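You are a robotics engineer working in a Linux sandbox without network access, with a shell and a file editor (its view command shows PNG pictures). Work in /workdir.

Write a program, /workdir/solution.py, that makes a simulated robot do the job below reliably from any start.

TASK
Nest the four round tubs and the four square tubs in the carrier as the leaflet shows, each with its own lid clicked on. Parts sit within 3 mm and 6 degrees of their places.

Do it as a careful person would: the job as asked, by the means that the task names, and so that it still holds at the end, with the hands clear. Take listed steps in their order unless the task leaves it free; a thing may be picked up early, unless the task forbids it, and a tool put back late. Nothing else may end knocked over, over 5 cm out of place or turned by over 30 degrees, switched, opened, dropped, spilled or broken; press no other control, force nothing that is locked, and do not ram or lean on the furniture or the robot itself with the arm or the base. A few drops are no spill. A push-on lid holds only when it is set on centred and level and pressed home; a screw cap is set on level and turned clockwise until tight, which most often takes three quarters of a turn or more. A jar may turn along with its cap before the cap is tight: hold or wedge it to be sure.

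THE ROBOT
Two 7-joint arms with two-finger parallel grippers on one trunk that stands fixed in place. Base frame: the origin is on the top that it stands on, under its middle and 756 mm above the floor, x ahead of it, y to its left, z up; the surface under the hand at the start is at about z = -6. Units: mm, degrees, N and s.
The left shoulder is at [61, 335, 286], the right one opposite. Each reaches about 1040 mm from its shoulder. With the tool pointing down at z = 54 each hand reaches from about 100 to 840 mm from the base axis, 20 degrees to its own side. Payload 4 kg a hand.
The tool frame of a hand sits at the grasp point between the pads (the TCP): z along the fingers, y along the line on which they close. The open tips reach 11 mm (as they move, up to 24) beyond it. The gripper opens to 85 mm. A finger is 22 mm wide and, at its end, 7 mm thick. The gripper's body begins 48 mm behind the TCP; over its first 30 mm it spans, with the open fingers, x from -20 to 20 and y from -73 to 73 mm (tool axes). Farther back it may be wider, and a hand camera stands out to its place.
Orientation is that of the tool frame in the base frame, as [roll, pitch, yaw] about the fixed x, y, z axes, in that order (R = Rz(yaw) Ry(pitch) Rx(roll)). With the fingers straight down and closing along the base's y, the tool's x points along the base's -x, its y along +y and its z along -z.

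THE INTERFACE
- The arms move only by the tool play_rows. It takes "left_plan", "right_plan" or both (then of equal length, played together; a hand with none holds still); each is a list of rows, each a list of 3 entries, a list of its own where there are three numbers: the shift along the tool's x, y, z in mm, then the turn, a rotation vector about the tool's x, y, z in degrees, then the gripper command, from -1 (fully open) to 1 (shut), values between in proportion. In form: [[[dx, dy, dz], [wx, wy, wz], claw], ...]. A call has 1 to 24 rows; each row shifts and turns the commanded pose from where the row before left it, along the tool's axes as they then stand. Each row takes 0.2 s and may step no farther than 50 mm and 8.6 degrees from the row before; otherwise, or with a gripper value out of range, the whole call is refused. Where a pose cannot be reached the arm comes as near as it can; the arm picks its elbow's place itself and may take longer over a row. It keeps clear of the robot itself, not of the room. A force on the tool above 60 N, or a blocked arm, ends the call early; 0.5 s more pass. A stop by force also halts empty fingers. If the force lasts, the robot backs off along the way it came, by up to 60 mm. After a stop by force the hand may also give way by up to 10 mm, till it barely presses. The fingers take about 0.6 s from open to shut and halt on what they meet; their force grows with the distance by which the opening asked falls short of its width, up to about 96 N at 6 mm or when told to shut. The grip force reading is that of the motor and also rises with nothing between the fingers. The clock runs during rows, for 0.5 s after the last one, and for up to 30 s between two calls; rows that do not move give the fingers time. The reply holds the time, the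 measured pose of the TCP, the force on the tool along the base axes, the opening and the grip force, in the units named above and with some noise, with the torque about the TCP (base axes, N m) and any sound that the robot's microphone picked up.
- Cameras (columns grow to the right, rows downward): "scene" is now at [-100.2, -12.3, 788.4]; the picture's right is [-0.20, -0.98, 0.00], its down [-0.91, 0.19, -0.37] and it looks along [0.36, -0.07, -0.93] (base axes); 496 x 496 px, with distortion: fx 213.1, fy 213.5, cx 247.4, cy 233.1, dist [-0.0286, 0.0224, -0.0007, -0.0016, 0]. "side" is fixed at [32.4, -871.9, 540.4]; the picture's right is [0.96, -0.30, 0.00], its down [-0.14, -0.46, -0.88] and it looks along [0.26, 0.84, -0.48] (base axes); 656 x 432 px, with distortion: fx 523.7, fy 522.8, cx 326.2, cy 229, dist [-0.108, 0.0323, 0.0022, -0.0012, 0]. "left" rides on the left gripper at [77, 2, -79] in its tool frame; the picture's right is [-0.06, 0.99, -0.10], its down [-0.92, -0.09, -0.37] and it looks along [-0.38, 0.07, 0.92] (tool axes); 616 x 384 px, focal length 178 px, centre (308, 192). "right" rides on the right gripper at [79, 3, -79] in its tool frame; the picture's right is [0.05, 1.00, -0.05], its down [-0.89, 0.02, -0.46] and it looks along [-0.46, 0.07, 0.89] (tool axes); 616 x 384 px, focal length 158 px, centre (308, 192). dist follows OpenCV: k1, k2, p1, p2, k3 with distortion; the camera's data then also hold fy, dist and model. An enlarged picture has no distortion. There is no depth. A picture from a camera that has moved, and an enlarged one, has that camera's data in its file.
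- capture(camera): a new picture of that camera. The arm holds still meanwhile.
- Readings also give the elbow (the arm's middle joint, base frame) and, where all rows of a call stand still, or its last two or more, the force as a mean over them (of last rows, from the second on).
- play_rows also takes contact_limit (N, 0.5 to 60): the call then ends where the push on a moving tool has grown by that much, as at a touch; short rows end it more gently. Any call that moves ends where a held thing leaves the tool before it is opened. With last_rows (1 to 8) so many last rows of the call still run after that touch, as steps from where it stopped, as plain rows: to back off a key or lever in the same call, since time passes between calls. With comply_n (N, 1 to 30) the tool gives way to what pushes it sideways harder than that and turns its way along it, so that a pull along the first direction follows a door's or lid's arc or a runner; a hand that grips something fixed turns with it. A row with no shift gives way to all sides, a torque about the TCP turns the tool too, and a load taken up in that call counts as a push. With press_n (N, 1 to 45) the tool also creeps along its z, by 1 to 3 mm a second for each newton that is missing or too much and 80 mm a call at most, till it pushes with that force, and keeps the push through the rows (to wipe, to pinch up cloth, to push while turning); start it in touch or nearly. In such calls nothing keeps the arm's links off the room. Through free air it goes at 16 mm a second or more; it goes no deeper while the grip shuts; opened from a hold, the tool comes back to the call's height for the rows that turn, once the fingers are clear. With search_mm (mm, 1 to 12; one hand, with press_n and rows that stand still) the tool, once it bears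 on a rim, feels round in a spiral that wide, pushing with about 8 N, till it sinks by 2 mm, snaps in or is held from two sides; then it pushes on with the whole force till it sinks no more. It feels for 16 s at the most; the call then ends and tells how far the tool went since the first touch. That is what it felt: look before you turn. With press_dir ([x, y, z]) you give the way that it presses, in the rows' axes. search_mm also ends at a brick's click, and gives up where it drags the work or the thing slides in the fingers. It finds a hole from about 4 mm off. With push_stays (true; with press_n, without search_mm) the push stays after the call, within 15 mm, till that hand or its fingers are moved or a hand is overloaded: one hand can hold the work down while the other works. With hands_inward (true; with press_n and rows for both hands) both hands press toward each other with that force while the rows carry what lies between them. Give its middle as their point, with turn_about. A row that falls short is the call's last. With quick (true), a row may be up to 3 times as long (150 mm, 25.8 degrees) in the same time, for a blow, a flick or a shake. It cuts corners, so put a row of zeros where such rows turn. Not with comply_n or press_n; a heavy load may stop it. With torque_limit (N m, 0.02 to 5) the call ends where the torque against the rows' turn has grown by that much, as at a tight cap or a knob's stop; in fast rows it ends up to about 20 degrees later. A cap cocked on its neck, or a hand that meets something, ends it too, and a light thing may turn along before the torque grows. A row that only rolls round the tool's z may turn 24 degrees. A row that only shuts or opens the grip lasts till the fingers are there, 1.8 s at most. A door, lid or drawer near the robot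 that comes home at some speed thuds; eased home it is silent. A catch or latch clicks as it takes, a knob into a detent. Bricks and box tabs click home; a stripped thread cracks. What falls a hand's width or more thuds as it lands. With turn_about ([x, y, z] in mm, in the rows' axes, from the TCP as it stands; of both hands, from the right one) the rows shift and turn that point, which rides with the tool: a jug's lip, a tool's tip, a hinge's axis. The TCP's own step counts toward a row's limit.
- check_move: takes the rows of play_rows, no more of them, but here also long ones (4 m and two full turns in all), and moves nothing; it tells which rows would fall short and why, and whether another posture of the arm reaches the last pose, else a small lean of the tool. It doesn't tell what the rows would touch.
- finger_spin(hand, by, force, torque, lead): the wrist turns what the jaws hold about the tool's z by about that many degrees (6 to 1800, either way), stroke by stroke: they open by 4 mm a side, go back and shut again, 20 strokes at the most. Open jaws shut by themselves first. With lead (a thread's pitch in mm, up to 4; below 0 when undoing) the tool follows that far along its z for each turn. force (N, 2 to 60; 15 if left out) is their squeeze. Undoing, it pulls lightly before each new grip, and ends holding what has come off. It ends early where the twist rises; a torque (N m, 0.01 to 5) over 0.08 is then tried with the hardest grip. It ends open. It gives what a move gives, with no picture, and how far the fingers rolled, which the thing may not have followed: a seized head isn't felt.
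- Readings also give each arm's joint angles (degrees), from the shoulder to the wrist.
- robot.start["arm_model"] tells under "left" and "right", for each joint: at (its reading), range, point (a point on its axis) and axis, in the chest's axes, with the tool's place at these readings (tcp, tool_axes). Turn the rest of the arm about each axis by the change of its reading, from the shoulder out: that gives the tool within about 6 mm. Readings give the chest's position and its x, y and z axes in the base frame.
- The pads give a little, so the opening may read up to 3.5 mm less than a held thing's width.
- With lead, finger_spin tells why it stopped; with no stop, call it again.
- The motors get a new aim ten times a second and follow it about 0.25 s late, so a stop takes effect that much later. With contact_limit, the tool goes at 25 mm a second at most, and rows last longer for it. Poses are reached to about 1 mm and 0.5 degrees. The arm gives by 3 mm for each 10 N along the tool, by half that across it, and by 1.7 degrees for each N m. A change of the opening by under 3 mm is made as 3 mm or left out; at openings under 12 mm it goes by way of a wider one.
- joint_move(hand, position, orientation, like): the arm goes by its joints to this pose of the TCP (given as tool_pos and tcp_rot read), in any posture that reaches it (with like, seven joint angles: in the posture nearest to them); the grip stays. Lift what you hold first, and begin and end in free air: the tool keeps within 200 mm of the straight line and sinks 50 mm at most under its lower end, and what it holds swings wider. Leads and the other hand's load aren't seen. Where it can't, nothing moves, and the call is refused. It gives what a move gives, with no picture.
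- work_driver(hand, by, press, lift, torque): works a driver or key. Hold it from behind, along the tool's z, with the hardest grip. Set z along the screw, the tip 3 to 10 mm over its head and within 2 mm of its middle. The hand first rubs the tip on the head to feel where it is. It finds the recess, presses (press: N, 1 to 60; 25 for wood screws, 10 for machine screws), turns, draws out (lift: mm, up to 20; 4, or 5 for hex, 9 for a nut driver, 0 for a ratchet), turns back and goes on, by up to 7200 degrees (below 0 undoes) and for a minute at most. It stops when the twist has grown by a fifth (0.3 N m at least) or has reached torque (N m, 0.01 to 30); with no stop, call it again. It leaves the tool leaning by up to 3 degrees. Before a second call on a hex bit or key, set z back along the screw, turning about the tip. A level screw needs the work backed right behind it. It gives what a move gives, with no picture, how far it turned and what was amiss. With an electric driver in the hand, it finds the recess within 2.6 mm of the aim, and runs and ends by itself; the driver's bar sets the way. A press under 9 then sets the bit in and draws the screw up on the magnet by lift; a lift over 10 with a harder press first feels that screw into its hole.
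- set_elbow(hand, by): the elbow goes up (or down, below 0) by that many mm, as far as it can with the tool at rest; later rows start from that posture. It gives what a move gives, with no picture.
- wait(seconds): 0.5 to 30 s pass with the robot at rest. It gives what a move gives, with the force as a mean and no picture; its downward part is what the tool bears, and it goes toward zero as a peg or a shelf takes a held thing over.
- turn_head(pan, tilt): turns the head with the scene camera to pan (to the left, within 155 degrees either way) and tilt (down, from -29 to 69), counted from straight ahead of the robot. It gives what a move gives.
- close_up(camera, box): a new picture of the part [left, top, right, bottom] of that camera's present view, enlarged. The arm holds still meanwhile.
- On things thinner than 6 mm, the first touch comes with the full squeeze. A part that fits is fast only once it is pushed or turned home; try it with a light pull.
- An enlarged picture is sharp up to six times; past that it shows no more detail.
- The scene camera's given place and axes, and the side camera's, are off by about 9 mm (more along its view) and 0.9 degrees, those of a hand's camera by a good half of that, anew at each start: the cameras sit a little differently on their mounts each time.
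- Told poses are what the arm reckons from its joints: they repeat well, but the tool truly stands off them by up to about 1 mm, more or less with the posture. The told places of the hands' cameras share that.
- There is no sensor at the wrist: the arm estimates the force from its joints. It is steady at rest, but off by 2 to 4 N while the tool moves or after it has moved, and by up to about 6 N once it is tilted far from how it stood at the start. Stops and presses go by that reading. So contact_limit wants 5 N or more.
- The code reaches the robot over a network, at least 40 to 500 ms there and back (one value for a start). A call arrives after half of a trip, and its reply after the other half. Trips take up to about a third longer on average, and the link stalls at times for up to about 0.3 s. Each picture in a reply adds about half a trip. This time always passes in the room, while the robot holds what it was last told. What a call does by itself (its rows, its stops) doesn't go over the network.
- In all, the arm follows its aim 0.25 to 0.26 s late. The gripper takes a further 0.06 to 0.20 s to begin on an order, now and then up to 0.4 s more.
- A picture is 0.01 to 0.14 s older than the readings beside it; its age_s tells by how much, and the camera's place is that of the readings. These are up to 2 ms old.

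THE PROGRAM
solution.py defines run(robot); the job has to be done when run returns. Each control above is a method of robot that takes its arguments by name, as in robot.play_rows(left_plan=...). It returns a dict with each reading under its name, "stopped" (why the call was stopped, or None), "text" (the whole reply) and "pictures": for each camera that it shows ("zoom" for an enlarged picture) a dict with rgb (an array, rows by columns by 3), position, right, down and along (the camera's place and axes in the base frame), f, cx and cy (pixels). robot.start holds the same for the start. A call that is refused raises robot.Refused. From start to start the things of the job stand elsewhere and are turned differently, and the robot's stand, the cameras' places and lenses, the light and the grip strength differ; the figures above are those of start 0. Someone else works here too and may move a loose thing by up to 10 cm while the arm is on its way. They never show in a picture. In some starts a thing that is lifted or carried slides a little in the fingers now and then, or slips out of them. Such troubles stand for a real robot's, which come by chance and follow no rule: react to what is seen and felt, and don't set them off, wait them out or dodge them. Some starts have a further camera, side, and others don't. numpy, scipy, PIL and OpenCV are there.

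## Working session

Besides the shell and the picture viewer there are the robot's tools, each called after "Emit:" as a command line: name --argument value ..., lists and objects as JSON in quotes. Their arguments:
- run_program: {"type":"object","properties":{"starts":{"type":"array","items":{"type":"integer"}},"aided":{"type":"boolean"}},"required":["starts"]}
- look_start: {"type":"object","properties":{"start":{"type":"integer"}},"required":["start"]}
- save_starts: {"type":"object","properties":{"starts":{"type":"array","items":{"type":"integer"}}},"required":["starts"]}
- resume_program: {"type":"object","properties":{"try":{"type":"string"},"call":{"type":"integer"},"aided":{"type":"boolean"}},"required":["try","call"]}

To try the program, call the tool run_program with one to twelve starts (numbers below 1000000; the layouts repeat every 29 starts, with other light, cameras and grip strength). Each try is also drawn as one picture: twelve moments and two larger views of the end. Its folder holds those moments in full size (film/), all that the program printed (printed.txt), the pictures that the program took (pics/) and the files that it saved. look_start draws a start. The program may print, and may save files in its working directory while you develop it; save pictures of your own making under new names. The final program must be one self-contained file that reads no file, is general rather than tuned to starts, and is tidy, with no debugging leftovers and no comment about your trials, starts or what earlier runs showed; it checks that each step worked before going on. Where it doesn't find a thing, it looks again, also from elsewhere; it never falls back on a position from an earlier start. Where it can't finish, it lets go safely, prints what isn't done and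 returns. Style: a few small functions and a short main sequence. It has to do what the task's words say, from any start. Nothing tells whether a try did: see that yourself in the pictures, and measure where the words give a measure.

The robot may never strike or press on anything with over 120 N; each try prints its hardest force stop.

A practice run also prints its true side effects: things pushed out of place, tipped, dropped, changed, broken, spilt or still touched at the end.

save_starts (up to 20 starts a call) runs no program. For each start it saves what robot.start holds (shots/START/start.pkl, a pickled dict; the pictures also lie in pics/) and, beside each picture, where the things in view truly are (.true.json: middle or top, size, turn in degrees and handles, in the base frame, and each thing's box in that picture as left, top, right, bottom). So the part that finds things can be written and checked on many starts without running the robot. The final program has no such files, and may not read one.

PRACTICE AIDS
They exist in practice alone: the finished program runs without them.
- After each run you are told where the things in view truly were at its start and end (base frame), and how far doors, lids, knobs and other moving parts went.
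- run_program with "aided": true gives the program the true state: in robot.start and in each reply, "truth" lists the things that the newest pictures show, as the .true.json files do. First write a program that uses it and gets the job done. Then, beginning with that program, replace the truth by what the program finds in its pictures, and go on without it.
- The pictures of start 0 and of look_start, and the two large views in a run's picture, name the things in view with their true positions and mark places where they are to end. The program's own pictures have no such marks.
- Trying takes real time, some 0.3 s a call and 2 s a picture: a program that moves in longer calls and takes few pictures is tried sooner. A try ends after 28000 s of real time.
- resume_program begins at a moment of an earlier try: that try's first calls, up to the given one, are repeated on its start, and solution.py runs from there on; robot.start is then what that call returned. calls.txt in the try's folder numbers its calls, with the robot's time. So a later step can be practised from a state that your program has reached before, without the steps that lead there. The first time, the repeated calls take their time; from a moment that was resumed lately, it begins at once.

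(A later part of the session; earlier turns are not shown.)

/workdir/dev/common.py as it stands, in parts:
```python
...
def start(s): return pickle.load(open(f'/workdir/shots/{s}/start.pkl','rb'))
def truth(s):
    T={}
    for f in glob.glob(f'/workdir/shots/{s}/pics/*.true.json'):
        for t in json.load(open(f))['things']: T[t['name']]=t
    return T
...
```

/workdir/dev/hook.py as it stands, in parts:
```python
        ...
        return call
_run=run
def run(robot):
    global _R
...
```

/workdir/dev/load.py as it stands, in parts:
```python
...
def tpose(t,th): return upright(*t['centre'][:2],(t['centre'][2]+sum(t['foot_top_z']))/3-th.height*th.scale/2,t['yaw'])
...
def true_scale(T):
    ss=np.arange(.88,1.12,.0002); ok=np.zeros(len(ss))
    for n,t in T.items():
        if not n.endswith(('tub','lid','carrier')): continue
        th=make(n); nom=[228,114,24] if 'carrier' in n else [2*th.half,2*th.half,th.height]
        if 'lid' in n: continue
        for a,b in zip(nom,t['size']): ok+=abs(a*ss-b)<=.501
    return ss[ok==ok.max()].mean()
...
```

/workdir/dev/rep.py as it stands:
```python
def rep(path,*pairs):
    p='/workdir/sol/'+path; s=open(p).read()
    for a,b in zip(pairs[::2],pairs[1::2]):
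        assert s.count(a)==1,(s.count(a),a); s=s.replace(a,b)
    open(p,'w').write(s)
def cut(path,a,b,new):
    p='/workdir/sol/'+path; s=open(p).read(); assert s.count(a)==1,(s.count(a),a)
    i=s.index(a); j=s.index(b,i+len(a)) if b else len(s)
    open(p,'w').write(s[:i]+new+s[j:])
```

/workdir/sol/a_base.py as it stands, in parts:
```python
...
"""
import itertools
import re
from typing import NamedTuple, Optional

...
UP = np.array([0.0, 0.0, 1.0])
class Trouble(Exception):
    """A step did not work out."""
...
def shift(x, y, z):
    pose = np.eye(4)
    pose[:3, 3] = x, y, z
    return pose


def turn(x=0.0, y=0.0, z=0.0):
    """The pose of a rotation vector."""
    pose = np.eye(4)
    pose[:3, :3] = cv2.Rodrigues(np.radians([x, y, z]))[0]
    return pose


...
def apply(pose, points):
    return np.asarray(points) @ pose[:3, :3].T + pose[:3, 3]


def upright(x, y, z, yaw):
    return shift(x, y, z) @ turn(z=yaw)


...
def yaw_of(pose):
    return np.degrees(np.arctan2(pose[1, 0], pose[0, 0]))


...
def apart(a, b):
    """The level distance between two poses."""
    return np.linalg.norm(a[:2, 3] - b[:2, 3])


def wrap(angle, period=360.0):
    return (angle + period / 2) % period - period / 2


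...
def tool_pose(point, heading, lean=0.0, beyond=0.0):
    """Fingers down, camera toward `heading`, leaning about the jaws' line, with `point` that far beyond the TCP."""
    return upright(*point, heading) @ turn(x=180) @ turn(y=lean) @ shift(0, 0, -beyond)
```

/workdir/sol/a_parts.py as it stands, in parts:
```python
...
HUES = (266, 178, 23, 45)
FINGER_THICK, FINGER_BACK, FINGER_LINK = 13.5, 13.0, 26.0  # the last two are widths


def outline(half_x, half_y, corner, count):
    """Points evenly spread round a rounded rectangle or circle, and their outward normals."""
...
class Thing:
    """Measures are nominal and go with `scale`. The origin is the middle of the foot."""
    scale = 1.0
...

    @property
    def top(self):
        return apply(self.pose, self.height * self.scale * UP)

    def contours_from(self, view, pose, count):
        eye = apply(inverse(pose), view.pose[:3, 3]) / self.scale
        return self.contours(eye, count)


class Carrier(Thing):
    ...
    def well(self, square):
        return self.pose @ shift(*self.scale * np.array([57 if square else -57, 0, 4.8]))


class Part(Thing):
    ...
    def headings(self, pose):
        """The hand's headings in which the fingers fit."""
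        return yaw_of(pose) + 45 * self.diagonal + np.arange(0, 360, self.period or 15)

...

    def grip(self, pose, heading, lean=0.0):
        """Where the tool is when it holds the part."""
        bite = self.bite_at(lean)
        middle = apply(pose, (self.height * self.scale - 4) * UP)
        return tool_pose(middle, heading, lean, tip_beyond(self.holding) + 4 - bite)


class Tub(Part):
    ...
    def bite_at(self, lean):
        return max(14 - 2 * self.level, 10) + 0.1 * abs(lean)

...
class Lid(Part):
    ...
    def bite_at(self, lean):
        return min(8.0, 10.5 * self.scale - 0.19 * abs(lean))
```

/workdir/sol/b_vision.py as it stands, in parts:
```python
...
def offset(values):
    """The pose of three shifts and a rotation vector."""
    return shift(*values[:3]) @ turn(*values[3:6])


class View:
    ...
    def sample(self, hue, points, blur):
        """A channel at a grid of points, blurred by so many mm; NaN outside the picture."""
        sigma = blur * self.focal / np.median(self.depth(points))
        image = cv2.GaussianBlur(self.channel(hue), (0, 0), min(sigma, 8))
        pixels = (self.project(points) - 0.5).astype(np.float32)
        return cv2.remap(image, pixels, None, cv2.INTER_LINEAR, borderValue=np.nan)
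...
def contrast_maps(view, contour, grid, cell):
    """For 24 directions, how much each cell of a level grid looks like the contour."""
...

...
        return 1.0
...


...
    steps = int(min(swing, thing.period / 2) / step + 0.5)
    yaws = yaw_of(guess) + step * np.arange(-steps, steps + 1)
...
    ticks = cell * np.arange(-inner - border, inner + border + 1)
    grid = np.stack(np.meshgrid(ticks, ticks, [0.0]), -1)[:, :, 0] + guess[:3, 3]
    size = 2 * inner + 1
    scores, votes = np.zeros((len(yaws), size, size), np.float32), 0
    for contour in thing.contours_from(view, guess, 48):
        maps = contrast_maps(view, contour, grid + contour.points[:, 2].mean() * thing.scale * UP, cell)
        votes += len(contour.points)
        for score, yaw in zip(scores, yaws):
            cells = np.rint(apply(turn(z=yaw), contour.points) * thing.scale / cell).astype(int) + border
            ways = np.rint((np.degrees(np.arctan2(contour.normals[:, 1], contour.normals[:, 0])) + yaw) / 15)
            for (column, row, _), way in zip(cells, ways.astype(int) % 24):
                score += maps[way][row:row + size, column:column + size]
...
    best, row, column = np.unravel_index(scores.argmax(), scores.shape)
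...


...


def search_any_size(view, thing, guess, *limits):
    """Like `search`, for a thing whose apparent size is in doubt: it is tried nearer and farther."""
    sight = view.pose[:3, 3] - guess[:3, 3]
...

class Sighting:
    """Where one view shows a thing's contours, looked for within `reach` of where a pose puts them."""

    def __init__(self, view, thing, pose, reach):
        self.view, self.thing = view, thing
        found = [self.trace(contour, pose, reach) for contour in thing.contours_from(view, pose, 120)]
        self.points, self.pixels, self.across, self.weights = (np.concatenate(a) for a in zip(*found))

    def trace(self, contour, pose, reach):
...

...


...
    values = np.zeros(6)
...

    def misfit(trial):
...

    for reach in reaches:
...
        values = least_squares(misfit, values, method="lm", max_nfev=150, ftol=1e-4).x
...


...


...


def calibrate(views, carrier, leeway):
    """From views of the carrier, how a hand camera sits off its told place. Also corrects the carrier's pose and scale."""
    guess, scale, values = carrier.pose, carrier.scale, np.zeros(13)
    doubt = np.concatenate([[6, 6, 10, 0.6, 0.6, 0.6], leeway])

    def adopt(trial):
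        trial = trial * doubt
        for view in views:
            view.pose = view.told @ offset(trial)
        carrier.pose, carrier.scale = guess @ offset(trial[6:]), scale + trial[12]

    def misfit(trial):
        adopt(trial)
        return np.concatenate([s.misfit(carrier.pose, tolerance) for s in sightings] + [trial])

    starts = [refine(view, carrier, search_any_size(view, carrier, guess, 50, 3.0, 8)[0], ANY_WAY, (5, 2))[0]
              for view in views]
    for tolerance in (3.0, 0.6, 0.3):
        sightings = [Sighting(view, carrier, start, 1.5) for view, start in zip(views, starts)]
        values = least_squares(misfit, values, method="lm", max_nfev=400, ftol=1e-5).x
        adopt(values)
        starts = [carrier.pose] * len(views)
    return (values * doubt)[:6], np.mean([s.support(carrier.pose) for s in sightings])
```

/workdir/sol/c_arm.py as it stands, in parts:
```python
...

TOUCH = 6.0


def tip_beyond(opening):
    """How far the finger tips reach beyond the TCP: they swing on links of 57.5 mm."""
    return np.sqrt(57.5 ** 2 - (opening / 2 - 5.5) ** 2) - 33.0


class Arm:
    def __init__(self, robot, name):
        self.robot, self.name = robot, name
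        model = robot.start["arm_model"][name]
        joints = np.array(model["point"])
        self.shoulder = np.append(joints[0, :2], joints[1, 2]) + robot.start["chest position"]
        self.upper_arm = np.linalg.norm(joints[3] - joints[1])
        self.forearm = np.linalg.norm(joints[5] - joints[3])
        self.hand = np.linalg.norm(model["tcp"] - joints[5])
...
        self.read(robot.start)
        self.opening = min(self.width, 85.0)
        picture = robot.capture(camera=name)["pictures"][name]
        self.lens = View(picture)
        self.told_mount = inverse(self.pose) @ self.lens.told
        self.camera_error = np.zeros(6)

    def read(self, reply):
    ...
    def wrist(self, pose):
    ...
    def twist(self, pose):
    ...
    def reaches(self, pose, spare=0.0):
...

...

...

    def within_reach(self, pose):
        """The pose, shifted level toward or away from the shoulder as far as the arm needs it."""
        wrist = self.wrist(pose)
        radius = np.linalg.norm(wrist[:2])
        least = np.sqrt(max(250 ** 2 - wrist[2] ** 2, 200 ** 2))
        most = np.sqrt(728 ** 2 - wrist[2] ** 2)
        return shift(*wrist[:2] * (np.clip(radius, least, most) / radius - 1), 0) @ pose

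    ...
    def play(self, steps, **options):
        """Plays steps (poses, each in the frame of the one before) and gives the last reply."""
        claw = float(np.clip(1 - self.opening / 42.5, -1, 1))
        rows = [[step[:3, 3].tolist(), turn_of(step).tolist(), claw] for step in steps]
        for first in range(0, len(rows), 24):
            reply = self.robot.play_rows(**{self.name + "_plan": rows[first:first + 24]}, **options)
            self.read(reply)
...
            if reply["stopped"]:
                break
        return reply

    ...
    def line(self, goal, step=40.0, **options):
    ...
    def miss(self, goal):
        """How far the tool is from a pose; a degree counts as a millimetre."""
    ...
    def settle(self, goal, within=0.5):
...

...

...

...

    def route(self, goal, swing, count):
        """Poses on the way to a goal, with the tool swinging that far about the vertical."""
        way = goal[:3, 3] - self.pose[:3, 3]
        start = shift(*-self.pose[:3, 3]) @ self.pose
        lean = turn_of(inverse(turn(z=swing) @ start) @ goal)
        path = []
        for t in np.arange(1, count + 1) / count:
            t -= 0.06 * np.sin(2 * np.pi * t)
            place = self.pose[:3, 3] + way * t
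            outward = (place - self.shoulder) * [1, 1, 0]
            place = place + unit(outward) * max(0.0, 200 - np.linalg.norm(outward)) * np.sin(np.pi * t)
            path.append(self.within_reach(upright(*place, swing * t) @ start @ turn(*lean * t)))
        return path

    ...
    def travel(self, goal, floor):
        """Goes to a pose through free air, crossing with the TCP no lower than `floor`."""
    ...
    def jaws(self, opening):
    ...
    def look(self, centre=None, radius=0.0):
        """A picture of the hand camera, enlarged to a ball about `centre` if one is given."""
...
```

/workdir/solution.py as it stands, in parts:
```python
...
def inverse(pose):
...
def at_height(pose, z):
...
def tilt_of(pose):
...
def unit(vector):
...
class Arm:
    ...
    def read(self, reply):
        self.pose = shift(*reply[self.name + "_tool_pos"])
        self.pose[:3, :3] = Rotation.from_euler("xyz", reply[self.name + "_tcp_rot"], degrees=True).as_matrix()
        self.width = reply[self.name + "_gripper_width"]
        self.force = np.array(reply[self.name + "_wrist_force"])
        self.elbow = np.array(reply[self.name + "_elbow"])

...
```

```bash
cd /workdir && PYTHONPATH=dev python3 - <<'E'
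from rep import *
cut('b_vision.py','def search(views','class Sighting','''def colour_fit(view, thing, places):
    """From 0.5 to 1, how well the colour about each place suits a lid, which is coloured, or a tub, which is clear."""
    if thing.hue is None:
        return 1.0
    colour = view.sample(thing.hue, places + (thing.height - 12) * UP, 0.3 * thing.half)
    coloured = np.clip(np.nan_to_num(colour) / 0.08 - 0.7, 0, 1)
    return 0.5 + 0.5 * (coloured if isinstance(thing, Lid) else 1 - coloured)


def search(view, thing, guess, radius, cell, swing=180.0):
    """The best upright pose at the guess's height, within `radius` and `swing` of it, and its score."""
    step = np.degrees(2.2 * cell / thing.radius)
    steps = int(min(swing, thing.period / 2) / step + 0.5)
    yaws = yaw_of(guess) + step * np.arange(-steps, steps + 1)
    inner, border = int(radius / cell), int(1.05 * thing.radius * thing.scale / cell) + 4
    ticks = cell * np.arange(-inner - border, inner + border + 1)
    grid = np.stack(np.meshgrid(ticks, ticks, [0.0]), -1)[:, :, 0] + guess[:3, 3]
    size = 2 * inner + 1
    scores, votes = np.zeros((len(yaws), size, size), np.float32), 0
    for contour in thing.contours_from(view, guess, 48):
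        maps = contrast_maps(view, contour, grid + contour.points[:, 2].mean() * thing.scale * UP, cell)
        votes += len(contour.points)
        for score, yaw in zip(scores, yaws):
            cells = np.rint(apply(turn(z=yaw), contour.points) * thing.scale / cell).astype(int) + border
            ways = np.rint((np.degrees(np.arctan2(contour.normals[:, 1], contour.normals[:, 0])) + yaw) / 15)
            for (column, row, _), way in zip(cells, ways.astype(int) % 24):
                score += maps[way][row:row + size, column:column + size]
    grid = grid[border:-border, border:-border]
    scores *= colour_fit(view, thing, grid) / votes
    best, row, column = np.unravel_index(scores.argmax(), scores.shape)
    return upright(*grid[row, column], yaws[best]), scores.max()


def best_of(finds):
    return max(finds, key=lambda found: found[1])


def search_any_size(view, thing, guess, *limits):
    """Like `search`, for a thing whose apparent size is in doubt: it is tried nearer and farther."""
    sight = view.pose[:3, 3] - guess[:3, 3]
    shares = np.arange(-0.15, 0.16, 0.03)
    return best_of(search(view, thing, shift(*sight * share) @ guess, *limits) for share in shares)


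''')
cut('b_vision.py','ON_A_LEVEL = ','def calibrate','''# Doubts about a guessed pose: three shifts and three turns.
AT_ITS_HEIGHT = (20, 20, 0.01, 0.01, 0.01, 20)
NEAR_ITS_HEIGHT = (20, 20, 0.8, 0.01, 0.01, 20)
AT_ANY_HEIGHT = (20, 20, 20, 0.01, 0.01, 20)
ANY_WAY = (20, 20, 20, 5, 5, 20)


def refine(view, thing, guess, doubt, reaches=(2.0, 1.2)):
    """The pose near the guess that fits the contours best, and its support from 0 to 1."""
    values = np.zeros(6)
    doubt = np.array(doubt, float) * [1, 1, 1, 1, 1, 1 if thing.period else 0]

    def misfit(trial):
        return np.append(sighting.misfit(guess @ offset(trial * doubt), reach / 4), trial)

    for reach in reaches:
        sighting = Sighting(view, thing, guess @ offset(values * doubt), reach)
        values = least_squares(misfit, values, method="lm", max_nfev=150, ftol=1e-4).x
    pose = guess @ offset(values * doubt)
    return pose, sighting.support(pose)


def find(view, thing, guess, radius, doubt=AT_ITS_HEIGHT, swing=180.0):
    """The thing's pose within `radius` of the guess, and its support."""
    cell = np.clip(radius / 20, 0.7, 1.5)
    return refine(view, thing, search(view, thing, guess, radius, cell, swing)[0], doubt)


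def find_loose(view, part, guess, radius, doubt):
    """Like `find`, for a part that stands alone and must not be taken for its tub or lid."""
    pose, support = find(view, part, guess, radius, doubt)
    return pose, support * colour_fit(view, part, pose[None, None, :3, 3]).item()


''')
rep('b_vision.py','''refine([view], carrier, search_any_size(view, carrier, guess, 40, 3.0, 8)[0],
                     (20, 20, 20, 1, 1, 5), (5, 2))[0] for view in views]''','''refine(view, carrier, search_any_size(view, carrier, guess, 50, 3.0, 8)[0], ANY_WAY, (5, 2))[0]
              for view in views]''')
rep('a_parts.py','''    scale = 1.0
    pose = None
''','''    scale = 1.0
    pose = hue = None
''','(14 if self.level < 2 else 10) +','max(14 - 2 * self.level, 10) +',
'''    def grip(self''','''    def turned_like(self, pose, like):
        """Of the poses that the part's symmetry makes the same, the one nearest to `like` in its turn."""
        gap = yaw_of(like) - yaw_of(pose)
        return pose @ turn(z=gap - (wrap(gap, 90) if self.square else 0))

    def grip(self''')
rep('c_arm.py','''        self.read(robot.start)
''','''        self.clicks = 0
        self.held = None  # the pose, in the tool's frame, of the part in the fingers
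        self.read(robot.start)
''','''        self.force = np.array(reply[self.name + "_wrist_force"])
''','','''            self.read(reply)
            if''','''            self.read(reply)
            self.clicks += bool(re.search("heard:.*(snap|click)", reply["text"]))
            if''',
'''    def route(self''','''    def lower(self, goal, step=5.0):
        """Goes down to a pose, but stops at a touch. Gives the height that is left."""
        stopped = self.line(goal, step, contact_limit=TOUCH)["stopped"]
        return self.pose[2, 3] - goal[2, 3] if stopped else 0.0

    def lower_freely(self, goal):
        """Goes down to a pose that ought to be free. A single stop may be noise in the force reading."""
        if self.lower(goal) > 1.5 and self.lower(goal) > 1.5:
            raise Trouble(f"something is in the {self.name} hand's way")
        self.settle(goal)

    def lift(self, height, step=10.0):
        self.line(shift(0, 0, height) @ self.pose, step)

    def route(self''',
'''def tip_beyond''','''TOUCH = 6.0


def tip_beyond''',
'''    def within_reach''','''    def bearing(self, point):
        return np.degrees(np.arctan2(point[1] - self.shoulder[1], point[0] - self.shoulder[0]))

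    def rest(self, bearing):
        """A pose high up and close to the arm's own column."""
        return tool_pose(apply(upright(*self.shoulder[:2], 0, bearing), [260, 0, 330]), bearing)

    def within_reach''')
rep('a_base.py','import itertools\n','import itertools\nimport re\n')
E
cat > sol/d_plan.py <<'E'

# ---------------------------------------------------------------- planning

class Move(NamedTuple):
    """One way to carry a part: to its nest, or to a spot from which the other arm gets it there."""
    cost: float
    arm: Arm
    lean: float
    take_heading: float
    put_heading: float
    spot: Optional[np.ndarray]


class Bench:
    """The arms, the things of the job, and the room between them."""

    def __init__(self, robot):
        self.arms = [Arm(robot, name) for name in ("left", "right")]
        self.posts = [arm.shoulder for arm in self.arms] + [robot.start["chest position"]]
        self.carrier = Carrier()
        self.tubs = [Tub(level, square) for level in range(4) for square in (False, True)]
        self.parts = self.tubs + [Lid(tub) for tub in reversed(self.tubs)]
        self.nested = []
        self.vacated = []
        self.table, self.tray = 0.0, None
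        self.extents = np.full(len(COMPASS), np.inf)

    def standing(self):
        """The parts that stand in the open, as far as they are found."""
        return [part for part in self.parts if part.pose is not None and (part.level == 0 or part not in self.nested)]

    def mark_work_area(self):
        """Beyond the outermost parts, other things may stand."""
        self.extents = np.max([COMPASS @ part.top + part.radius for part in self.standing()], axis=0)

    def place_of(self, part):
        """Where a part belongs: a large tub in its well, the other tubs in its middle, a lid on its tub."""
        outer = self.tubs[part.square]
        if part is outer:
            return self.carrier.well(part.square)
        below = part.tub if isinstance(part, Lid) else outer
        return below.pose @ shift(0, 0, (part.rise - below.rise) * part.scale)

    def cruise(self, load=None):
        """The TCP's height at which the fingers and their load pass over everything of the job."""
        return self.table + 112 * self.carrier.scale + 40 + (load.height * load.scale - 8 if load else 0)

    def awkwardness(self, arm, pose, near=None):
        """The cost of a pose of the hand; infinite if out of reach or in collision. Things at `near` are left out."""
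        if not arm.reaches(pose):
            return np.inf
        balls, radii = apply(pose, HAND[:, :3]), HAND[:, 3]
        pillars = np.array([[*post[:2], np.inf, 70] for post in self.posts]
                           + [[*part.top, part.radius * part.scale] for part in self.standing()
                              if near is None or apart(part.pose, near) > 20])
        sideways = np.linalg.norm(balls[:, None, :2] - pillars[:, :2], axis=2) - pillars[:, 3]
        gaps = np.hypot(np.maximum(sideways, 0), np.maximum(balls[:, 2:] - pillars[:, 2], 0)).min(1) - radii
        if gaps.min() < 2:
            return np.inf
        outside = (balls @ COMPASS.T - self.extents).max(1) + radii
        exposure = np.maximum(np.minimum(2 * outside, 250) - (balls[:, 2] - radii - self.table), 0).max()
        return max(30 - gaps.min(), 0) / 5 + exposure / 15 + (arm.twist(pose) / 120) ** 4

    def vantage(self, arm, point, height, headings, back=CAMERA_OUT, lean=0.0):
        """The best of the poses that have the camera above a point, and its cost."""
        options = []
        for heading in headings:
            wanted = tool_pose([*point[:2], height], heading) @ shift(-back, 0, 0) @ turn(y=lean)
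            pose = arm.within_reach(wanted)
            options.append((pose, self.awkwardness(arm, pose) + apart(pose, wanted) / 15))
        return min(options, key=lambda option: option[1])

    def best_heading(self, arm, part, pose, lean, in_nest=False):
        """The cost and the heading of the easiest way to hold a part at a pose."""
        def cost(heading):
            grip = part.grip(pose, heading, lean)
            above = shift(0, 0, 100 - part.rise if in_nest else HOVER) @ grip
            if not (arm.reaches(grip, spare=4) and arm.reaches(above, spare=2)):
                return np.inf
            total = self.awkwardness(arm, grip, pose)
            if in_nest:
                total += self.vantage(arm, pose[:3, 3], self.cruise(part), [heading], lean=lean)[1]
            return total
        return min((cost(heading), heading) for heading in part.headings(pose))

    def free_spots(self, part):
        """The places from which parts were taken and which have room for this one."""
        others = [other for other in self.standing() if other is not part]
        return [spot for spot in self.vacated
                if all(apart(spot, other.pose) > (part.radius + other.radius) * part.scale + 4 for other in others)]

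    def moves(self, part, start, spots):
        """All moves of a part from `start` to one of the spots; the spot None is its nest."""
        for arm, lean in itertools.product(self.arms, LEANS):
            taking, take_heading = self.best_heading(arm, part, start, lean)
            for spot in spots:
                if taking < np.inf and (spot is not None or lean == 0 or part is self.tubs[part.square]):
                    end = self.place_of(part) if spot is None else spot
                    putting, put_heading = self.best_heading(arm, part, end, lean, spot is None)
                    cost = taking + putting + abs(lean) * (1.5 if spot is None else 0.5) + apart(start, end) / 200
                    yield Move(cost, arm, lean, take_heading, put_heading, spot)

    def plan(self, part):
        """The next move on the part's cheapest way to its nest, or None."""
        options = list(self.moves(part, part.pose, [None]))
        if all(move.cost > RELAY for move in options):
            for spot in self.free_spots(part):
                onward = min((move.cost for move in self.moves(part, spot, [None])), default=np.inf)
                options += [move._replace(cost=move.cost + RELAY + onward)
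                            for move in self.moves(part, part.pose, [spot])]
        return min((move for move in options if move.cost < np.inf), key=lambda move: move.cost, default=None)

    def make_room(self, arm, poses):
        """Swings the other arm outward until it is clear of this arm at these poses and between them."""
        idle = self.arms[arm is self.arms[0]]
        reach = np.concatenate([np.linspace(a[:2, 3], b[:2, 3], 6) for a, b in zip([arm.pose] + poses, poses)])
        swept = np.linspace(arm.shoulder[:2], reach, 8).reshape(-1, 2)

        def gap(pose):
            hand = np.linspace(idle.shoulder[:2], apply(pose, [CAMERA_OUT, 0, 0])[:2], 6)[3:]
            return np.linalg.norm(np.vstack([hand, pose[:2, 3]])[:, None] - swept, axis=2).min()

        if gap(idle.pose) < ELBOW_ROOM:
            rests = [idle.rest(np.sign(idle.shoulder[1]) * bearing) for bearing in range(0, 91, 15)]
            rest = max(rests, key=lambda pose: min(gap(pose), ELBOW_ROOM + 20))
            if idle.miss(rest) > 10:
                idle.travel(rest, self.cruise())

    def go(self, arm, goal, load=None):
        self.make_room(arm, [goal])
        arm.travel(goal, self.cruise(load))

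E
PYTHONPATH=dev python3 - <<'E'
from rep import *
rep('d_plan.py','class Move(','''CAMERA_OUT = 78.0  # from the tool's axis to the hand camera
HAND = np.array([[0, -32, -30, 18], [0, 32, -30, 18], [0, -48, -60, 25], [0, 48, -60, 25],
                 [0, 0, -130, 50], [0, 0, -230, 55], [CAMERA_OUT, 0, -79, 30]])  # balls: x, y, z, radius
COMPASS = outline(1, 1, 1, 16)[1]
LEANS = (0, 6, -6, 12, -12, 18, -18, 25, -25, 32, -32)
HOVER = 50.0  # the hand takes a last look from this far above its grip
RELAY = 15.0  # the cost of setting a part down on the way
ELBOW_ROOM = 260.0


class Move(''')
E
cat > dev/offline.py <<'E'
exec(open('/workdir/dev/load.py').read())
import time
class Fake:
    def __init__(s,n): s.start=start(n)
    def capture(s,camera): return s.start
def bench_for(n):
    B=Bench(Fake(n)); T=truth(n); s=true_scale(T)
    for t in B.parts+[B.carrier]:
        t.scale=s; k='tub carrier' if t is B.carrier else t.name
        if k in T: t.pose=tpose(T[k],t)
    B.table=B.carrier.pose[2,3]; B.mark_work_area(); return B
if __name__=='__main__':
  for n in range(29):
    B=bench_for(n); out=[]; t0=time.time()
    for k in range(0,16,2):
        pair=[p for p in B.parts[k:k+2] if p.pose is not None]
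        for p in sorted(pair,key=lambda p:getattr(B.plan(p),'cost',1e9)):
            w=''
            for i in range(3):
                m=B.plan(p)
                if m is None: w+='NONE'; break
                w+=m.arm.name[0]+(f'{m.lean:+d}' if m.lean else '')+(f'({m.cost:.0f})' if m.cost>8 and m.spot is None else '')
                if i==0: B.vacated.append(p.pose)
                if m.spot is None: break
                p.pose=m.spot; w+='>'
            out.append(w)
        for p in B.parts[k:k+2]: p.pose=B.place_of(p); B.nested.append(p)
    print(n,' '.join(out),'t%.0f'%(time.time()-t0))
E
python3 dev/offline.py
```

```text
0 l r l l l l r r l l r r r l l+6>l t8
1 r l r l l l l l r l l l r l l t3
2 r l-12(21) l l>r r l-18>r l r l l>r r l-6>l l r l>r t13
3 r r l r l l r l r r r l+6>l r r r t3
4 r l-6(10) r l>r r l-12>r r l>r r l>r r l>r r l>r l t12
5 r l r l>r r l>r r r l>r l-12>r r l>r r l r t8
6 l l-18(32) l l>r l l>r l r l l>r l r l l>r l t4
7 l r r l r l l l>r l l>r l l l l r t3
8 l r l r l l l r r r r r-12>l r r r t3
9 l r r r l r l r+12>l r r-6>l l r r l r t3
10 l r l r l l+6>l l l r r>l l r-18>r l r r t7
11 l r r l r l r l r l l l l l l t2
12 r l-6(13) l l>r r l-18>r l l>r l r r l>r r l l>r t16
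13 r l r r r l r r-18>l l l-6>r r r-25>r l r-6>r r t7
14 r l r l l l l l l l r l l l l t2
15 l r l r r l-12>l r l>r l l>r r l r l l t4
16 l l l l l l r l-6>l l r-6>l r l l r r t6
17 l r l r l r r l l r l l>r l l>r l>r t16
18 l l r l l l l l r l r l l r r t3
19 l r l l r l r l-6>r l r l r l r l+6>l t8
20 l l-18(33) l NONE l-6>l NONE l NONE l NONE l NONE l NONE l t5
21 r l r l l l l r>l r r>l l l+12>l r l r>l t18
22 l r r l r l-6>l l l l l r l l r r t4
23 r l r l r r l l+6>r r r+6>r l r l l-6>l l t4
24 l r l r-6>r l-18>l r-25>r r r r l r l-6>l r l l t5
25 l l r r r l r l+12>l r l r l l r r t5
26 l r r r r r-12>r r l r l r l-6>r l l+6>l l t9
27 r l l l l l-12>l l l l l l l-6>l l l r t5
28 l l-12(21) l l>r l l-6>r l l>r l l>r l r l l>r l>r t21
```

```bash
cd /workdir && cat > /tmp/a.py <<'E'
__name__='x'; exec(open('/workdir/dev/offline.py').read())
for n in (2,4,6,12,20,28):
    B=bench_for(n)
    for sq in (0,1):
        w=B.carrier.well(sq); d=[np.hypot(*(w[:2,3]-a.shoulder[:2])) for a in B.arms]
        if min(d)<245:
            a=B.arms[1]
            print(n,sq,w[:3,3],np.round(d),[round(np.linalg.norm(a.wrist(tool_pose([*w[:2,3],z],0)))) for z in (60,100,130,160,180)],a.hand,a.upper_arm,a.forearm,a.shoulder)
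print(start(20)['arm_model']['left']['range'])
E
python3 /tmp/a.py
```

```text
2 0 [231.12 275.9    0.67] [180. 630.] [635, 642, 648, 656, 662] 309.50027463638867 420.7884741767531 314.4335382875052 [  60.  -329.9  285.7]
4 0 [286.49 323.27  -4.67] [226. 691.] [697, 702, 708, 715, 721] 309.50008077543373 420.7782907898172 314.46726379704455 [  60.1 -330.1  285.8]
4 1 [243.51 226.73  -4.67] [210. 586.] [592, 599, 606, 614, 621] 309.50008077543373 420.7782907898172 314.46726379704455 [  60.1 -330.1  285.8]
6 1 [226.07 338.67  -3.97] [166. 689.] [694, 700, 706, 713, 718] 309.5004038769578 420.7537403279976 314.44735648435653 [  60.  -329.9  285.6]
12 0 [258.48 314.1   -0.66] [199. 674.] [679, 685, 691, 699, 704] 309.5000161550884 420.7647917780194 314.3582987611429 [  60.1 -330.   285.9]
20 1 [196.79 330.98   0.98] [137. 675.] [680, 686, 692, 700, 705] 309.5005815826523 420.82839733078856 314.43228205767934 [  60.  -330.1  285.8]
28 0 [246.38 326.38   0.97] [186. 682.] [687, 693, 699, 707, 712] 309.50117931923944 420.786097679094 314.4319799257067 [  60.  -330.   285.9]
[[-175.0, 175.0], [-126.0, 126.0], [-175.0, 175.0], [2.0, 145.0], [-175.0, 175.0], [-117.0, 117.0], [-175.0, 175.0]]
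```

```bash
cd /workdir && PYTHONPATH=dev python3 - <<'E'
from rep import *
rep('c_arm.py','''        """The pose, shifted level toward or away from the shoulder as far as the arm needs it."""
''','''        """The pose, shifted level as far as the arm's length and the robot's own posts demand."""
        for post, (out, least) in itertools.product(self.posts, ((0, 135), (CAMERA_OUT, 105))):
            away = apply(pose, [out, 0, 0])[:2] - post
            pose = shift(*unit(away) * max(least - np.linalg.norm(away), 0), 0) @ pose
''','''TOUCH = 6.0
''','''CAMERA_OUT = 78.0  # from the tool's axis to the hand camera
TOUCH = 6.0
''','''        self.upper_arm =''','''        self.posts = [np.array(each["point"][0][:2]) for each in robot.start["arm_model"].values()] + [np.zeros(2)]
        self.upper_arm =''')
rep('d_plan.py','CAMERA_OUT = 78.0  # from the tool\'s axis to the hand camera\n','','''        self.posts = [arm.shoulder for arm in self.arms] + [robot.start["chest position"]]
''','','[*post[:2], np.inf, 70] for post in self.posts','[*post, np.inf, 68] for post in arm.posts')
E
python3 -c "
import sys; sys.path.insert(0,'dev')
from common import *
print(start(0)['arm_model'].keys(), [k for k in start(0)])"
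cat > sol/e_job.py <<'E'

# ---------------------------------------------------------------- finding things

ALL_ROUND = range(0, 360, 15)
SEEN = 0.36  # the support from which a fit counts


class Lookout(Bench):
    """Keeps the things' poses up to date."""

    def find_carrier(self):
        """A rough pose of the carrier, from high up."""
        for bearing in (0, -35, 35):
            finds = []
            for arm in self.arms:
                self.go(arm, arm.rest(bearing))
                view = arm.look()
                guess = upright(300, arm.pose[1, 3] / 2, self.table, 0)
                pose, score = search_any_size(view, self.carrier, guess, 300, 4.0)
                sight = view.pose[:3, 3] - pose[:3, 3]
                finds.append((shift(*sight * (self.table - pose[2, 3]) / sight[2]) @ pose, score))
            self.carrier.pose, score = best_of(finds)
            if score > 0.52:
                return
        raise Trouble("the carrier is not to be seen")

    def views_of_carrier(self, arm):
        centre, views = self.carrier.top, []
        for swing, height, back in ((-90, 260, 30), (-90, 160, 60), (0, 160, 0), (0, 160, 100), (90, 160, 60), (90, 260, 30)):
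            headings = arm.bearing(centre) + swing + np.arange(-15, 16, 15)
            self.go(arm, self.vantage(arm, centre, self.table + height, headings, back)[0])
            views.append(arm.look(centre, 145))
        return views

    def touch_carrier(self):
        """Feels the height of the bridge between the wells."""
        height = self.carrier.top[2] + tip_beyond(0)
        options = [(*self.vantage(arm, self.carrier.top, height + 15, ALL_ROUND, back=0), arm) for arm in self.arms]
        pose, _, arm = min(options, key=lambda option: option[1])
        self.go(arm, shift(0, 0, 100) @ pose)
        self.see_carrier(arm)
        if apart(self.carrier.pose, pose) > 8:
            raise Trouble("the carrier has moved")
        arm.settle(pose)
        if not arm.lower(at_height(pose, height - 10), step=2.0):
            raise Trouble("the carrier is not to be felt")
        self.table = arm.pose[2, 3] - tip_beyond(0) - self.carrier.height * self.carrier.scale
        self.carrier.pose = at_height(self.carrier.pose, self.table)

    def calibrate_cameras(self):
        """Measures the cameras' mounts, the things' scale and the table's height on the carrier."""
        self.find_carrier()
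        views = {}
        for arm in self.arms:
            views[arm] = self.views_of_carrier(arm)
            arm.camera_error, support = calibrate(views[arm], self.carrier, (30, 30, 5, 0.01, 0.01, 5, 0.05))
            if support < SEEN:
                raise Trouble("the views of the carrier disagree")
        self.touch_carrier()
        scales = []
        for arm in self.arms:
            arm.camera_error, support = calibrate(views[arm], self.carrier, (5, 5, 0.1, 0.01, 0.01, 2, 0.02))
            scales.append(self.carrier.scale)
            note("cal", arm.camera_error, support, self.carrier.scale)
        for thing in [self.carrier] + self.parts:
            thing.scale = np.mean(scales)
        self.tray = self.table + 21

    def overviews(self, first):
        """Pictures from above of the whole work area, beginning near a point."""
        grid = [self.carrier.top + [x, y, 0] for y in (-380, -200, 0, 200, 380) for x in (-90, 90)]
        beyond = [self.carrier.top + [x, y, 0] for y in (-480, -290, 290, 480) for x in (-190, 0, 190)]
        for stations in (grid, beyond):
            while stations:
                first = stations.pop(np.linalg.norm(np.array(stations) - first, axis=1).argmin())
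                arm, pose = self.viewpoint(first, self.table + 270)
                if arm:
                    self.go(arm, pose)
                    yield arm.look(first + 30 * UP, 190), first

    def viewpoint(self, point, height):
        """The arm that best gets its camera above a point, and its pose there."""
        options = [(np.inf, None, None)]
        for arm in self.arms:
            pose, cost = self.vantage(arm, point, height, arm.bearing(point) + np.arange(-90, 91, 30), back=50)
            options.append((cost + np.linalg.norm(point - arm.shoulder) / 50, arm, pose))
        return min(options, key=lambda option: option[0])[1:]

    def survey(self):
        """Finds every part on the trays."""
        best = dict.fromkeys(self.parts, 0.0)
        for count, (view, station) in enumerate(self.overviews(self.arms[1].shoulder), 1):
            for part in self.parts:
                pose, support = find_loose(view, part, upright(*station[:2], self.tray, 0), 170, NEAR_ITS_HEIGHT)
                if support > best[part]:
                    part.pose, best[part] = pose, support
            if count >= 10 and min(best.values()) > SEEN + 0.08:
                break
        for part in self.parts:
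            note("survey", part, best[part])
        missing = [part.name for part in self.parts if best[part] < SEEN]
        if missing:
            raise Trouble("not to be seen: " + ", ".join(missing))
        self.tray = np.median([tub.pose[2, 3] for tub in self.tubs])
        self.mark_work_area()

    def see_carrier(self, arm):
        view = arm.look(self.carrier.top, 135)
        pose, support = find(view, self.carrier, self.carrier.pose, 20, swing=4)
        note("see", self.carrier, support, pose)
        if support < 0.2:
            raise Trouble("the carrier is not where it was")
        self.carrier.pose = pose

    def see_loose(self, arm, part):
        view = arm.look(part.top, part.radius + 25)
        pose, support = find_loose(view, part, part.pose, 14, AT_ANY_HEIGHT)
        note("see", part, support, pose)
        if support < SEEN:
            raise Trouble(f"the {part.name} is not where it was")
        part.pose = part.turned_like(pose, part.pose)

    def see_nest(self, arm, part):
        """Measures what decides a part's place, and the part itself if it is there."""
        outer = self.tubs[part.square]
        if part is outer:
            self.see_carrier(arm)
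        wanted = [tub for tub in self.tubs[part.square::2] if tub.level <= part.level]
        if isinstance(part, Lid) and part in self.nested:
            wanted[-1] = part
        view = arm.look(outer.top, outer.radius + 16) if outer in self.nested else None
        for thing in (thing for thing in wanted if thing in self.nested):
            guess = outer.pose if thing is outer and part is not outer else self.place_of(thing)
            pose, support = find(view, thing, guess, 9, swing=20)
            note("nest", thing, support, pose)
            if support < 0.3:
                raise Trouble(f"the {thing.name} is not seen in its nest")
            thing.pose = pose

    def see_held(self, arm, part):
        """Measures how the part sits in the fingers. Gives whether it is there."""
        expected = arm.pose @ arm.held
        view = arm.look(apply(expected, (part.height - 8) * UP), part.radius + 14)
        level = upright(*expected[:3, 3], yaw_of(expected))
        guesses = [expected] + [search(view, part, shift(0, 0, -sag) @ level, 10, 0.7, 15)[0] for sag in (0, 4)]
        pose, support = best_of(refine(view, part, guess, AT_ANY_HEIGHT) for guess in guesses)
        tilted, tilted_support = refine(view, part, pose, ANY_WAY, (4.0, 2.0, 1.2))
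        note("held", part, support, pose, tilted_support, tilt_of(tilted), (pose - expected)[:3, 3])
        if tilted_support > 1.1 * support:
            pose, support = tilted, tilted_support
        if support > 0.25:
            arm.held = inverse(arm.pose) @ pose
        return support > 0.25

    def spot(self, view, part, point, radius):
        """The best fit of a loose part near a point, on a tray or on the table."""
        return best_of(find_loose(view, part, upright(*point[:2], height, 0), radius, NEAR_ITS_HEIGHT)
                       for height in (self.tray, self.table))

    def seek(self, part):
        """Finds a loose part again."""
        for view, station in self.overviews(part.top):
            part.pose, support = self.spot(view, part, station, 200)
            note("seek", part, support)
            if support > SEEN:
                arm, pose = self.viewpoint(part.top, self.cruise())
                self.go(arm, pose)
                part.pose, support = self.spot(arm.look(part.top, part.radius + 40), part, part.top, 30)
                note("seek2", part, support)
                if support > SEEN + 0.1:
                    return
        raise Trouble(f"the {part.name} is lost")

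    def seek_carrier(self):
        """Finds the carrier again, and with it what is nested in it."""
        arm, pose = self.viewpoint(self.carrier.top, self.table + 270)
        self.go(arm, pose)
        view, before = arm.look(self.carrier.top, 230), self.carrier.pose
        pose, support = find(view, self.carrier, search(view, self.carrier, before, 130, 3.0, 60)[0], 8, swing=4)
        note("seek", self.carrier, support, pose)
        if support < 0.2:
            self.find_carrier()
        else:
            self.carrier.pose = pose
        for part in self.nested:
            part.pose = self.carrier.pose @ inverse(before) @ part.pose


# ---------------------------------------------------------------- handling things

CENTRED, ALIGNED = 1.4, 2.5  # how far a part may be off its place, and turned


class Job(Lookout):
    def grasp(self, arm, part, heading, lean=0.0):
        """From above the part, takes hold of it."""
        grip = part.grip(part.pose, heading, lean)
        arm.settle(shift(0, 0, part.bite_at(lean) + 8) @ grip)
        arm.lower_freely(at_height(grip, max(grip[2, 3], self.deepest(part, grip))))
        arm.jaws(part.holding)
        if isinstance(part, Lid) and not 12 < arm.width < 19:
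            raise Trouble("the knob is not between the fingers")
        arm.held = inverse(arm.pose) @ part.pose
        arm.held[1, 3] = 0.0

    def let_go(self, arm, part):
        arm.jaws(part.loose)
        part.pose, arm.held = arm.pose @ arm.held, None
        arm.lift(20)

    def deepest(self, part, tool):
        """The lowest TCP height at which the fingers' links clear the large tub's rim."""
        outer = self.tubs[part.square]
        if part is outer or outer not in self.nested or apart(outer.pose, tool) > 20:
            return -np.inf
        opening = max(part.holding, part.loose)
        room = outer.room(FINGER_LINK, part.diagonal) - opening / 2
        return outer.top[2] + tip_beyond(opening) - np.interp(room, *LINK_PROFILE)

    def pick_up(self, part, move):
        arm, planned = move.arm, part.pose
        arm.jaws(part.loose)
        self.go(arm, shift(0, 0, HOVER) @ part.grip(planned, move.take_heading, move.lean))
        self.see_loose(arm, part)
        self.grasp(arm, part, move.take_heading + yaw_of(part.pose) - yaw_of(planned), move.lean)
        arm.lift(25)
        if not self.see_held(arm, part):
            raise Trouble("it did not come along")
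        if all(apart(part.pose, spot) > 20 for spot in self.vacated) and part in self.tubs[:6]:
            self.vacated.append(part.pose)

    def goal_for(self, arm, part, pose):
        """Where the tool is when the part that it holds is at a pose."""
        return part.turned_like(pose, arm.pose @ arm.held) @ inverse(arm.held)

    def set_down(self, arm, part, goal):
        """From above its goal, lowers the part until it stands."""
        lowest = self.deepest(part, goal)
        arm.lower_freely(at_height(goal, max(goal[2, 3] + (9 if isinstance(part, Lid) else 3), lowest)))
        if isinstance(part, Lid):
            arm.lower(shift(0, 0, -3) @ goal, step=2.0)
        elif lowest < goal[2, 3] + 3:
            arm.lower(at_height(goal, max(goal[2, 3] - 0.5, lowest)), step=2.0)

    def put_aside(self, arm, part, spot, heading, lean):
        self.go(arm, shift(0, 0, HOVER) @ part.grip(spot, heading, lean), part)
        if not self.see_held(arm, part):
            raise Trouble("it has left the fingers")
        self.set_down(arm, part, self.goal_for(arm, part, spot))
        self.let_go(arm, part)

    def peer(self, arm, part, heading, lean=0.0):
        """Brings the camera above the part's nest and measures it."""
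        load = part if arm.held is not None else None
        self.go(arm, self.vantage(arm, self.place_of(part)[:3, 3], self.cruise(load), [heading], lean=lean)[0], load)
        self.see_nest(arm, part)

    def put_in(self, arm, part, heading, lean):
        self.peer(arm, part, heading, lean)
        if not self.see_held(arm, part):
            raise Trouble("it has left the fingers")
        place, outer = self.place_of(part), self.tubs[part.square]
        goal = self.goal_for(arm, part, place)
        mouth = self.carrier.top[2] if part is outer else outer.top[2]
        clicks = arm.clicks
        self.go(arm, shift(0, 0, mouth + 8 - place[2, 3]) @ goal, part)
        arm.settle(shift(0, 0, mouth + 4 - place[2, 3]) @ goal)
        self.set_down(arm, part, goal)
        if isinstance(part, Lid):
            self.press_home(arm, goal, clicks)
        self.let_go(arm, part)
        self.nested.append(part)

    @staticmethod
    def press_home(arm, goal, clicks):
        """Presses harder and harder until the lid clicks."""
        note("touch", arm.pose[:3, 3] - goal[:3, 3])
        for force in (10, 15, 21, 28, 36, 45):
            if arm.clicks == clicks:
                arm.play([np.eye(4)] * 4, press_n=force)
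                note("press", force, arm.pose[:3, 3] - goal[:3, 3])
        if arm.clicks == clicks:
            raise Trouble("it does not click")

    def is_centred(self, part):
        error = inverse(part.turned_like(self.place_of(part), part.pose)) @ part.pose
        note("error", part.name, error[:2, 3], yaw_of(error))
        slack = 1.0 if part.level == 0 else 0.0
        return np.linalg.norm(error[:2, 3]) < CENTRED + slack and abs(yaw_of(error)) < ALIGNED + slack

    def bring(self, part):
        """Carries a part to its nest, by way of a spot in between where one arm can't do it."""
        while part not in self.nested:
            move = self.plan(part)
            if move is None:
                raise Trouble("no hand gets it to its place")
            note("move", part.name, move.cost, move.arm.name, move.lean, move.take_heading, move.put_heading, move.spot is not None)
            self.make_room(move.arm, [part.pose, self.place_of(part) if move.spot is None else move.spot])
            self.pick_up(part, move)
            if move.spot is None:
                self.put_in(move.arm, part, move.put_heading, move.lean)
                self.peer(move.arm, part, move.put_heading, move.lean)
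            else:
                self.put_aside(move.arm, part, move.spot, move.put_heading, move.lean)

    def fit(self, part):
        self.bring(part)
        self.is_centred(part)

    def next_part(self):
        """The leaflet's steps take a round and a square part each; of the two, the easier one goes first."""
        first = len(self.nested) // 2 * 2
        pair = [part for part in self.parts[first:first + 2] if part not in self.nested]
        return min(pair, key=lambda part: getattr(self.plan(part), "cost", np.inf))

    def clear_hands(self):
        for arm in self.arms:
            arm.line(arm.within_reach(at_height(arm.pose, max(arm.pose[2, 3], self.table + 260))))


def run(robot):
    job = Job(robot)
    try:
        for arm in job.arms:
            arm.jaws(0)
        job.calibrate_cameras()
        job.survey()
        while len(job.nested) < len(job.parts):
            job.fit(job.next_part())
    except (Trouble, robot.Refused) as trouble:
        print(f"Stopped: {trouble}. Not done:", ", ".join(part.name for part in job.parts if part not in job.nested))
    job.clear_hands()
E
python3 - <<'E'
s=open('/workdir/dev/hook.py').read()
s=s.replace("_run=run\n",'''def note(*a):
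    out=[]; th=None; pose=None
    for x in a:
        if isinstance(x,Thing): th=x; pose=x.pose; out.append(x.name)
        elif isinstance(x,np.ndarray) and x.shape==(4,4): pose=x
        elif isinstance(x,np.ndarray): out.append(str(np.round(x,1).tolist()).replace(' ',''))
        elif isinstance(x,(float,np.floating)): out.append('%.2f'%x)
        else: out.append(str(x))
    if th is not None and pose is not None:
        t=_R.truth.get('tub carrier' if th.name=='carrier' else th.name); c=apply(pose,UP*th.height*th.scale/2)
        out.append('at'+str(np.round(c,1).tolist()).replace(' ',''))
        if t: out.append('ERR'+str(np.round(c-t['centre'],1).tolist()).replace(' ','')+(' a%.1f'%wrap(yaw_of(pose)-t['yaw'],th.period) if th.period else '')+(' TILT%s'%t['tilt'] if t['tilt'] else ''))
    line=f'{_R.n} '+' '.join(out); print('#',line,file=_R.log,flush=True)
_run=run
''')
open('/workdir/dev/hook.py','w').write(s)
E
cat > dev/build.sh <<'E'
#!/bin/sh
# dev build: with recorder and notes. "final": without.
cd /workdir
if [ "$1" = final ]; then cat sol/*.py | grep -v '^ *note(' > solution.py; else cat sol/*.py dev/hook.py > solution.py; fi
python3 -m py_compile solution.py && wc -l solution.py
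E
chmod +x dev/build.sh; dev/build.sh; sed -i 's/for n in range(29):/for n in (map(int,sys.argv[1:]) if sys.argv[1:] else range(29)):/' dev/offline.py; python3 dev/offline.py 20 6 2
```

```text
dict_keys(['left', 'right']) ['stopped', 'text', 'time_s', 'left_tool_pos', 'left_tcp_rot', 'left_wrist_force', 'left_wrist_torque', 'left_gripper_width', 'left_gripper_force', 'left_joint angles', 'left_elbow', 'right_tool_pos', 'right_tcp_rot', 'right_wrist_force', 'right_wrist_torque', 'right_gripper_width', 'right_gripper_force', 'right_joint angles', 'right_elbow', 'chest position', 'chest axes', 'head pan, tilt', 'pictures', 'arm_model']
1157 solution.py
20 l r(14) l r(14) l-6>l NONE l NONE l r(15) l r(14) l l>r(14) l t5
6 l l-18(31) l l>r l l>r l r l l>r l r l l>r l t4
2 r l-12(21) l l>r r l-18>r l r l l>r r l-6>l l r l>r t14
```

```bash
cd /workdir && PYTHONPATH=dev python3 - <<'E'
from rep import *
rep('a_parts.py','# the last two are widths\n','''# the last two are widths
LINK_PROFILE = (22.8, 29.8, 37.8, 45.0), (42.8, 45.2, 56.0, 64.0)  # how far the links stand out, at what height
''')
E
cat > /tmp/a.py <<'E'
__name__='x'; exec(open('/workdir/dev/offline.py').read())
B=bench_for(20); a=B.arms[1]
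for p in B.tubs[:2]: p.pose=B.place_of(p); B.nested.append(p)
for p in B.tubs[3],B.tubs[5]:
  w=B.place_of(p)
  for h in p.headings(w):
    g=p.grip(w,h); v=B.vantage(a,w[:3,3],B.cruise(p),[h]); print(h,a.reaches(g,4),a.twist(g),B.awkwardness(a,g,w),v[0][:3,3],v[1])
E
python3 /tmp/a.py
```

```text
-179.0 True 102.69045650572245 inf [272.76 326.12 208.86] 1.1157982733837244
-89.0 False -167.30954349427756 inf [184.34 348.46 208.86] inf
1.0 True -77.30954349427756 3.4137479666607424 [195.   329.13 208.86] 8.85317479669716
91.0 True 12.690456505722441 inf [198.15 253.   208.86] 0.7777199671255806
-134.0 True 147.69045650572244 inf [239.15 342.71 188.95] 5.563381350828493
-44.0 True -122.30954349427756 4.320714773447125 [164.19 358.31 188.95] inf
46.0 True -32.309543494277555 3.2467341499478293 [172.29 255.06 188.95] inf
136.0 True 57.69045650572245 inf [252.9  276.8  188.95] 0.07906553816945996
```

```bash
cd /workdir && PYTHONPATH=dev python3 - <<'E'
from rep import *
rep('d_plan.py','np.inf, 68]','np.inf, 55]','[CAMERA_OUT, 0, -79, 30]','[88, 0, -79, 30]')
E
python3 dev/offline.py 20 6 24 && dev/build.sh
```

```text
20 l r l r r l-6>l l r l r l r l l>r l t4
6 l l-18(30) l l>r l l>r r l l l>r l r l l>r l t4
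24 l r l r-6>r l+12>r l-25>l r r r l r l r l l t5
1158 solution.py
```

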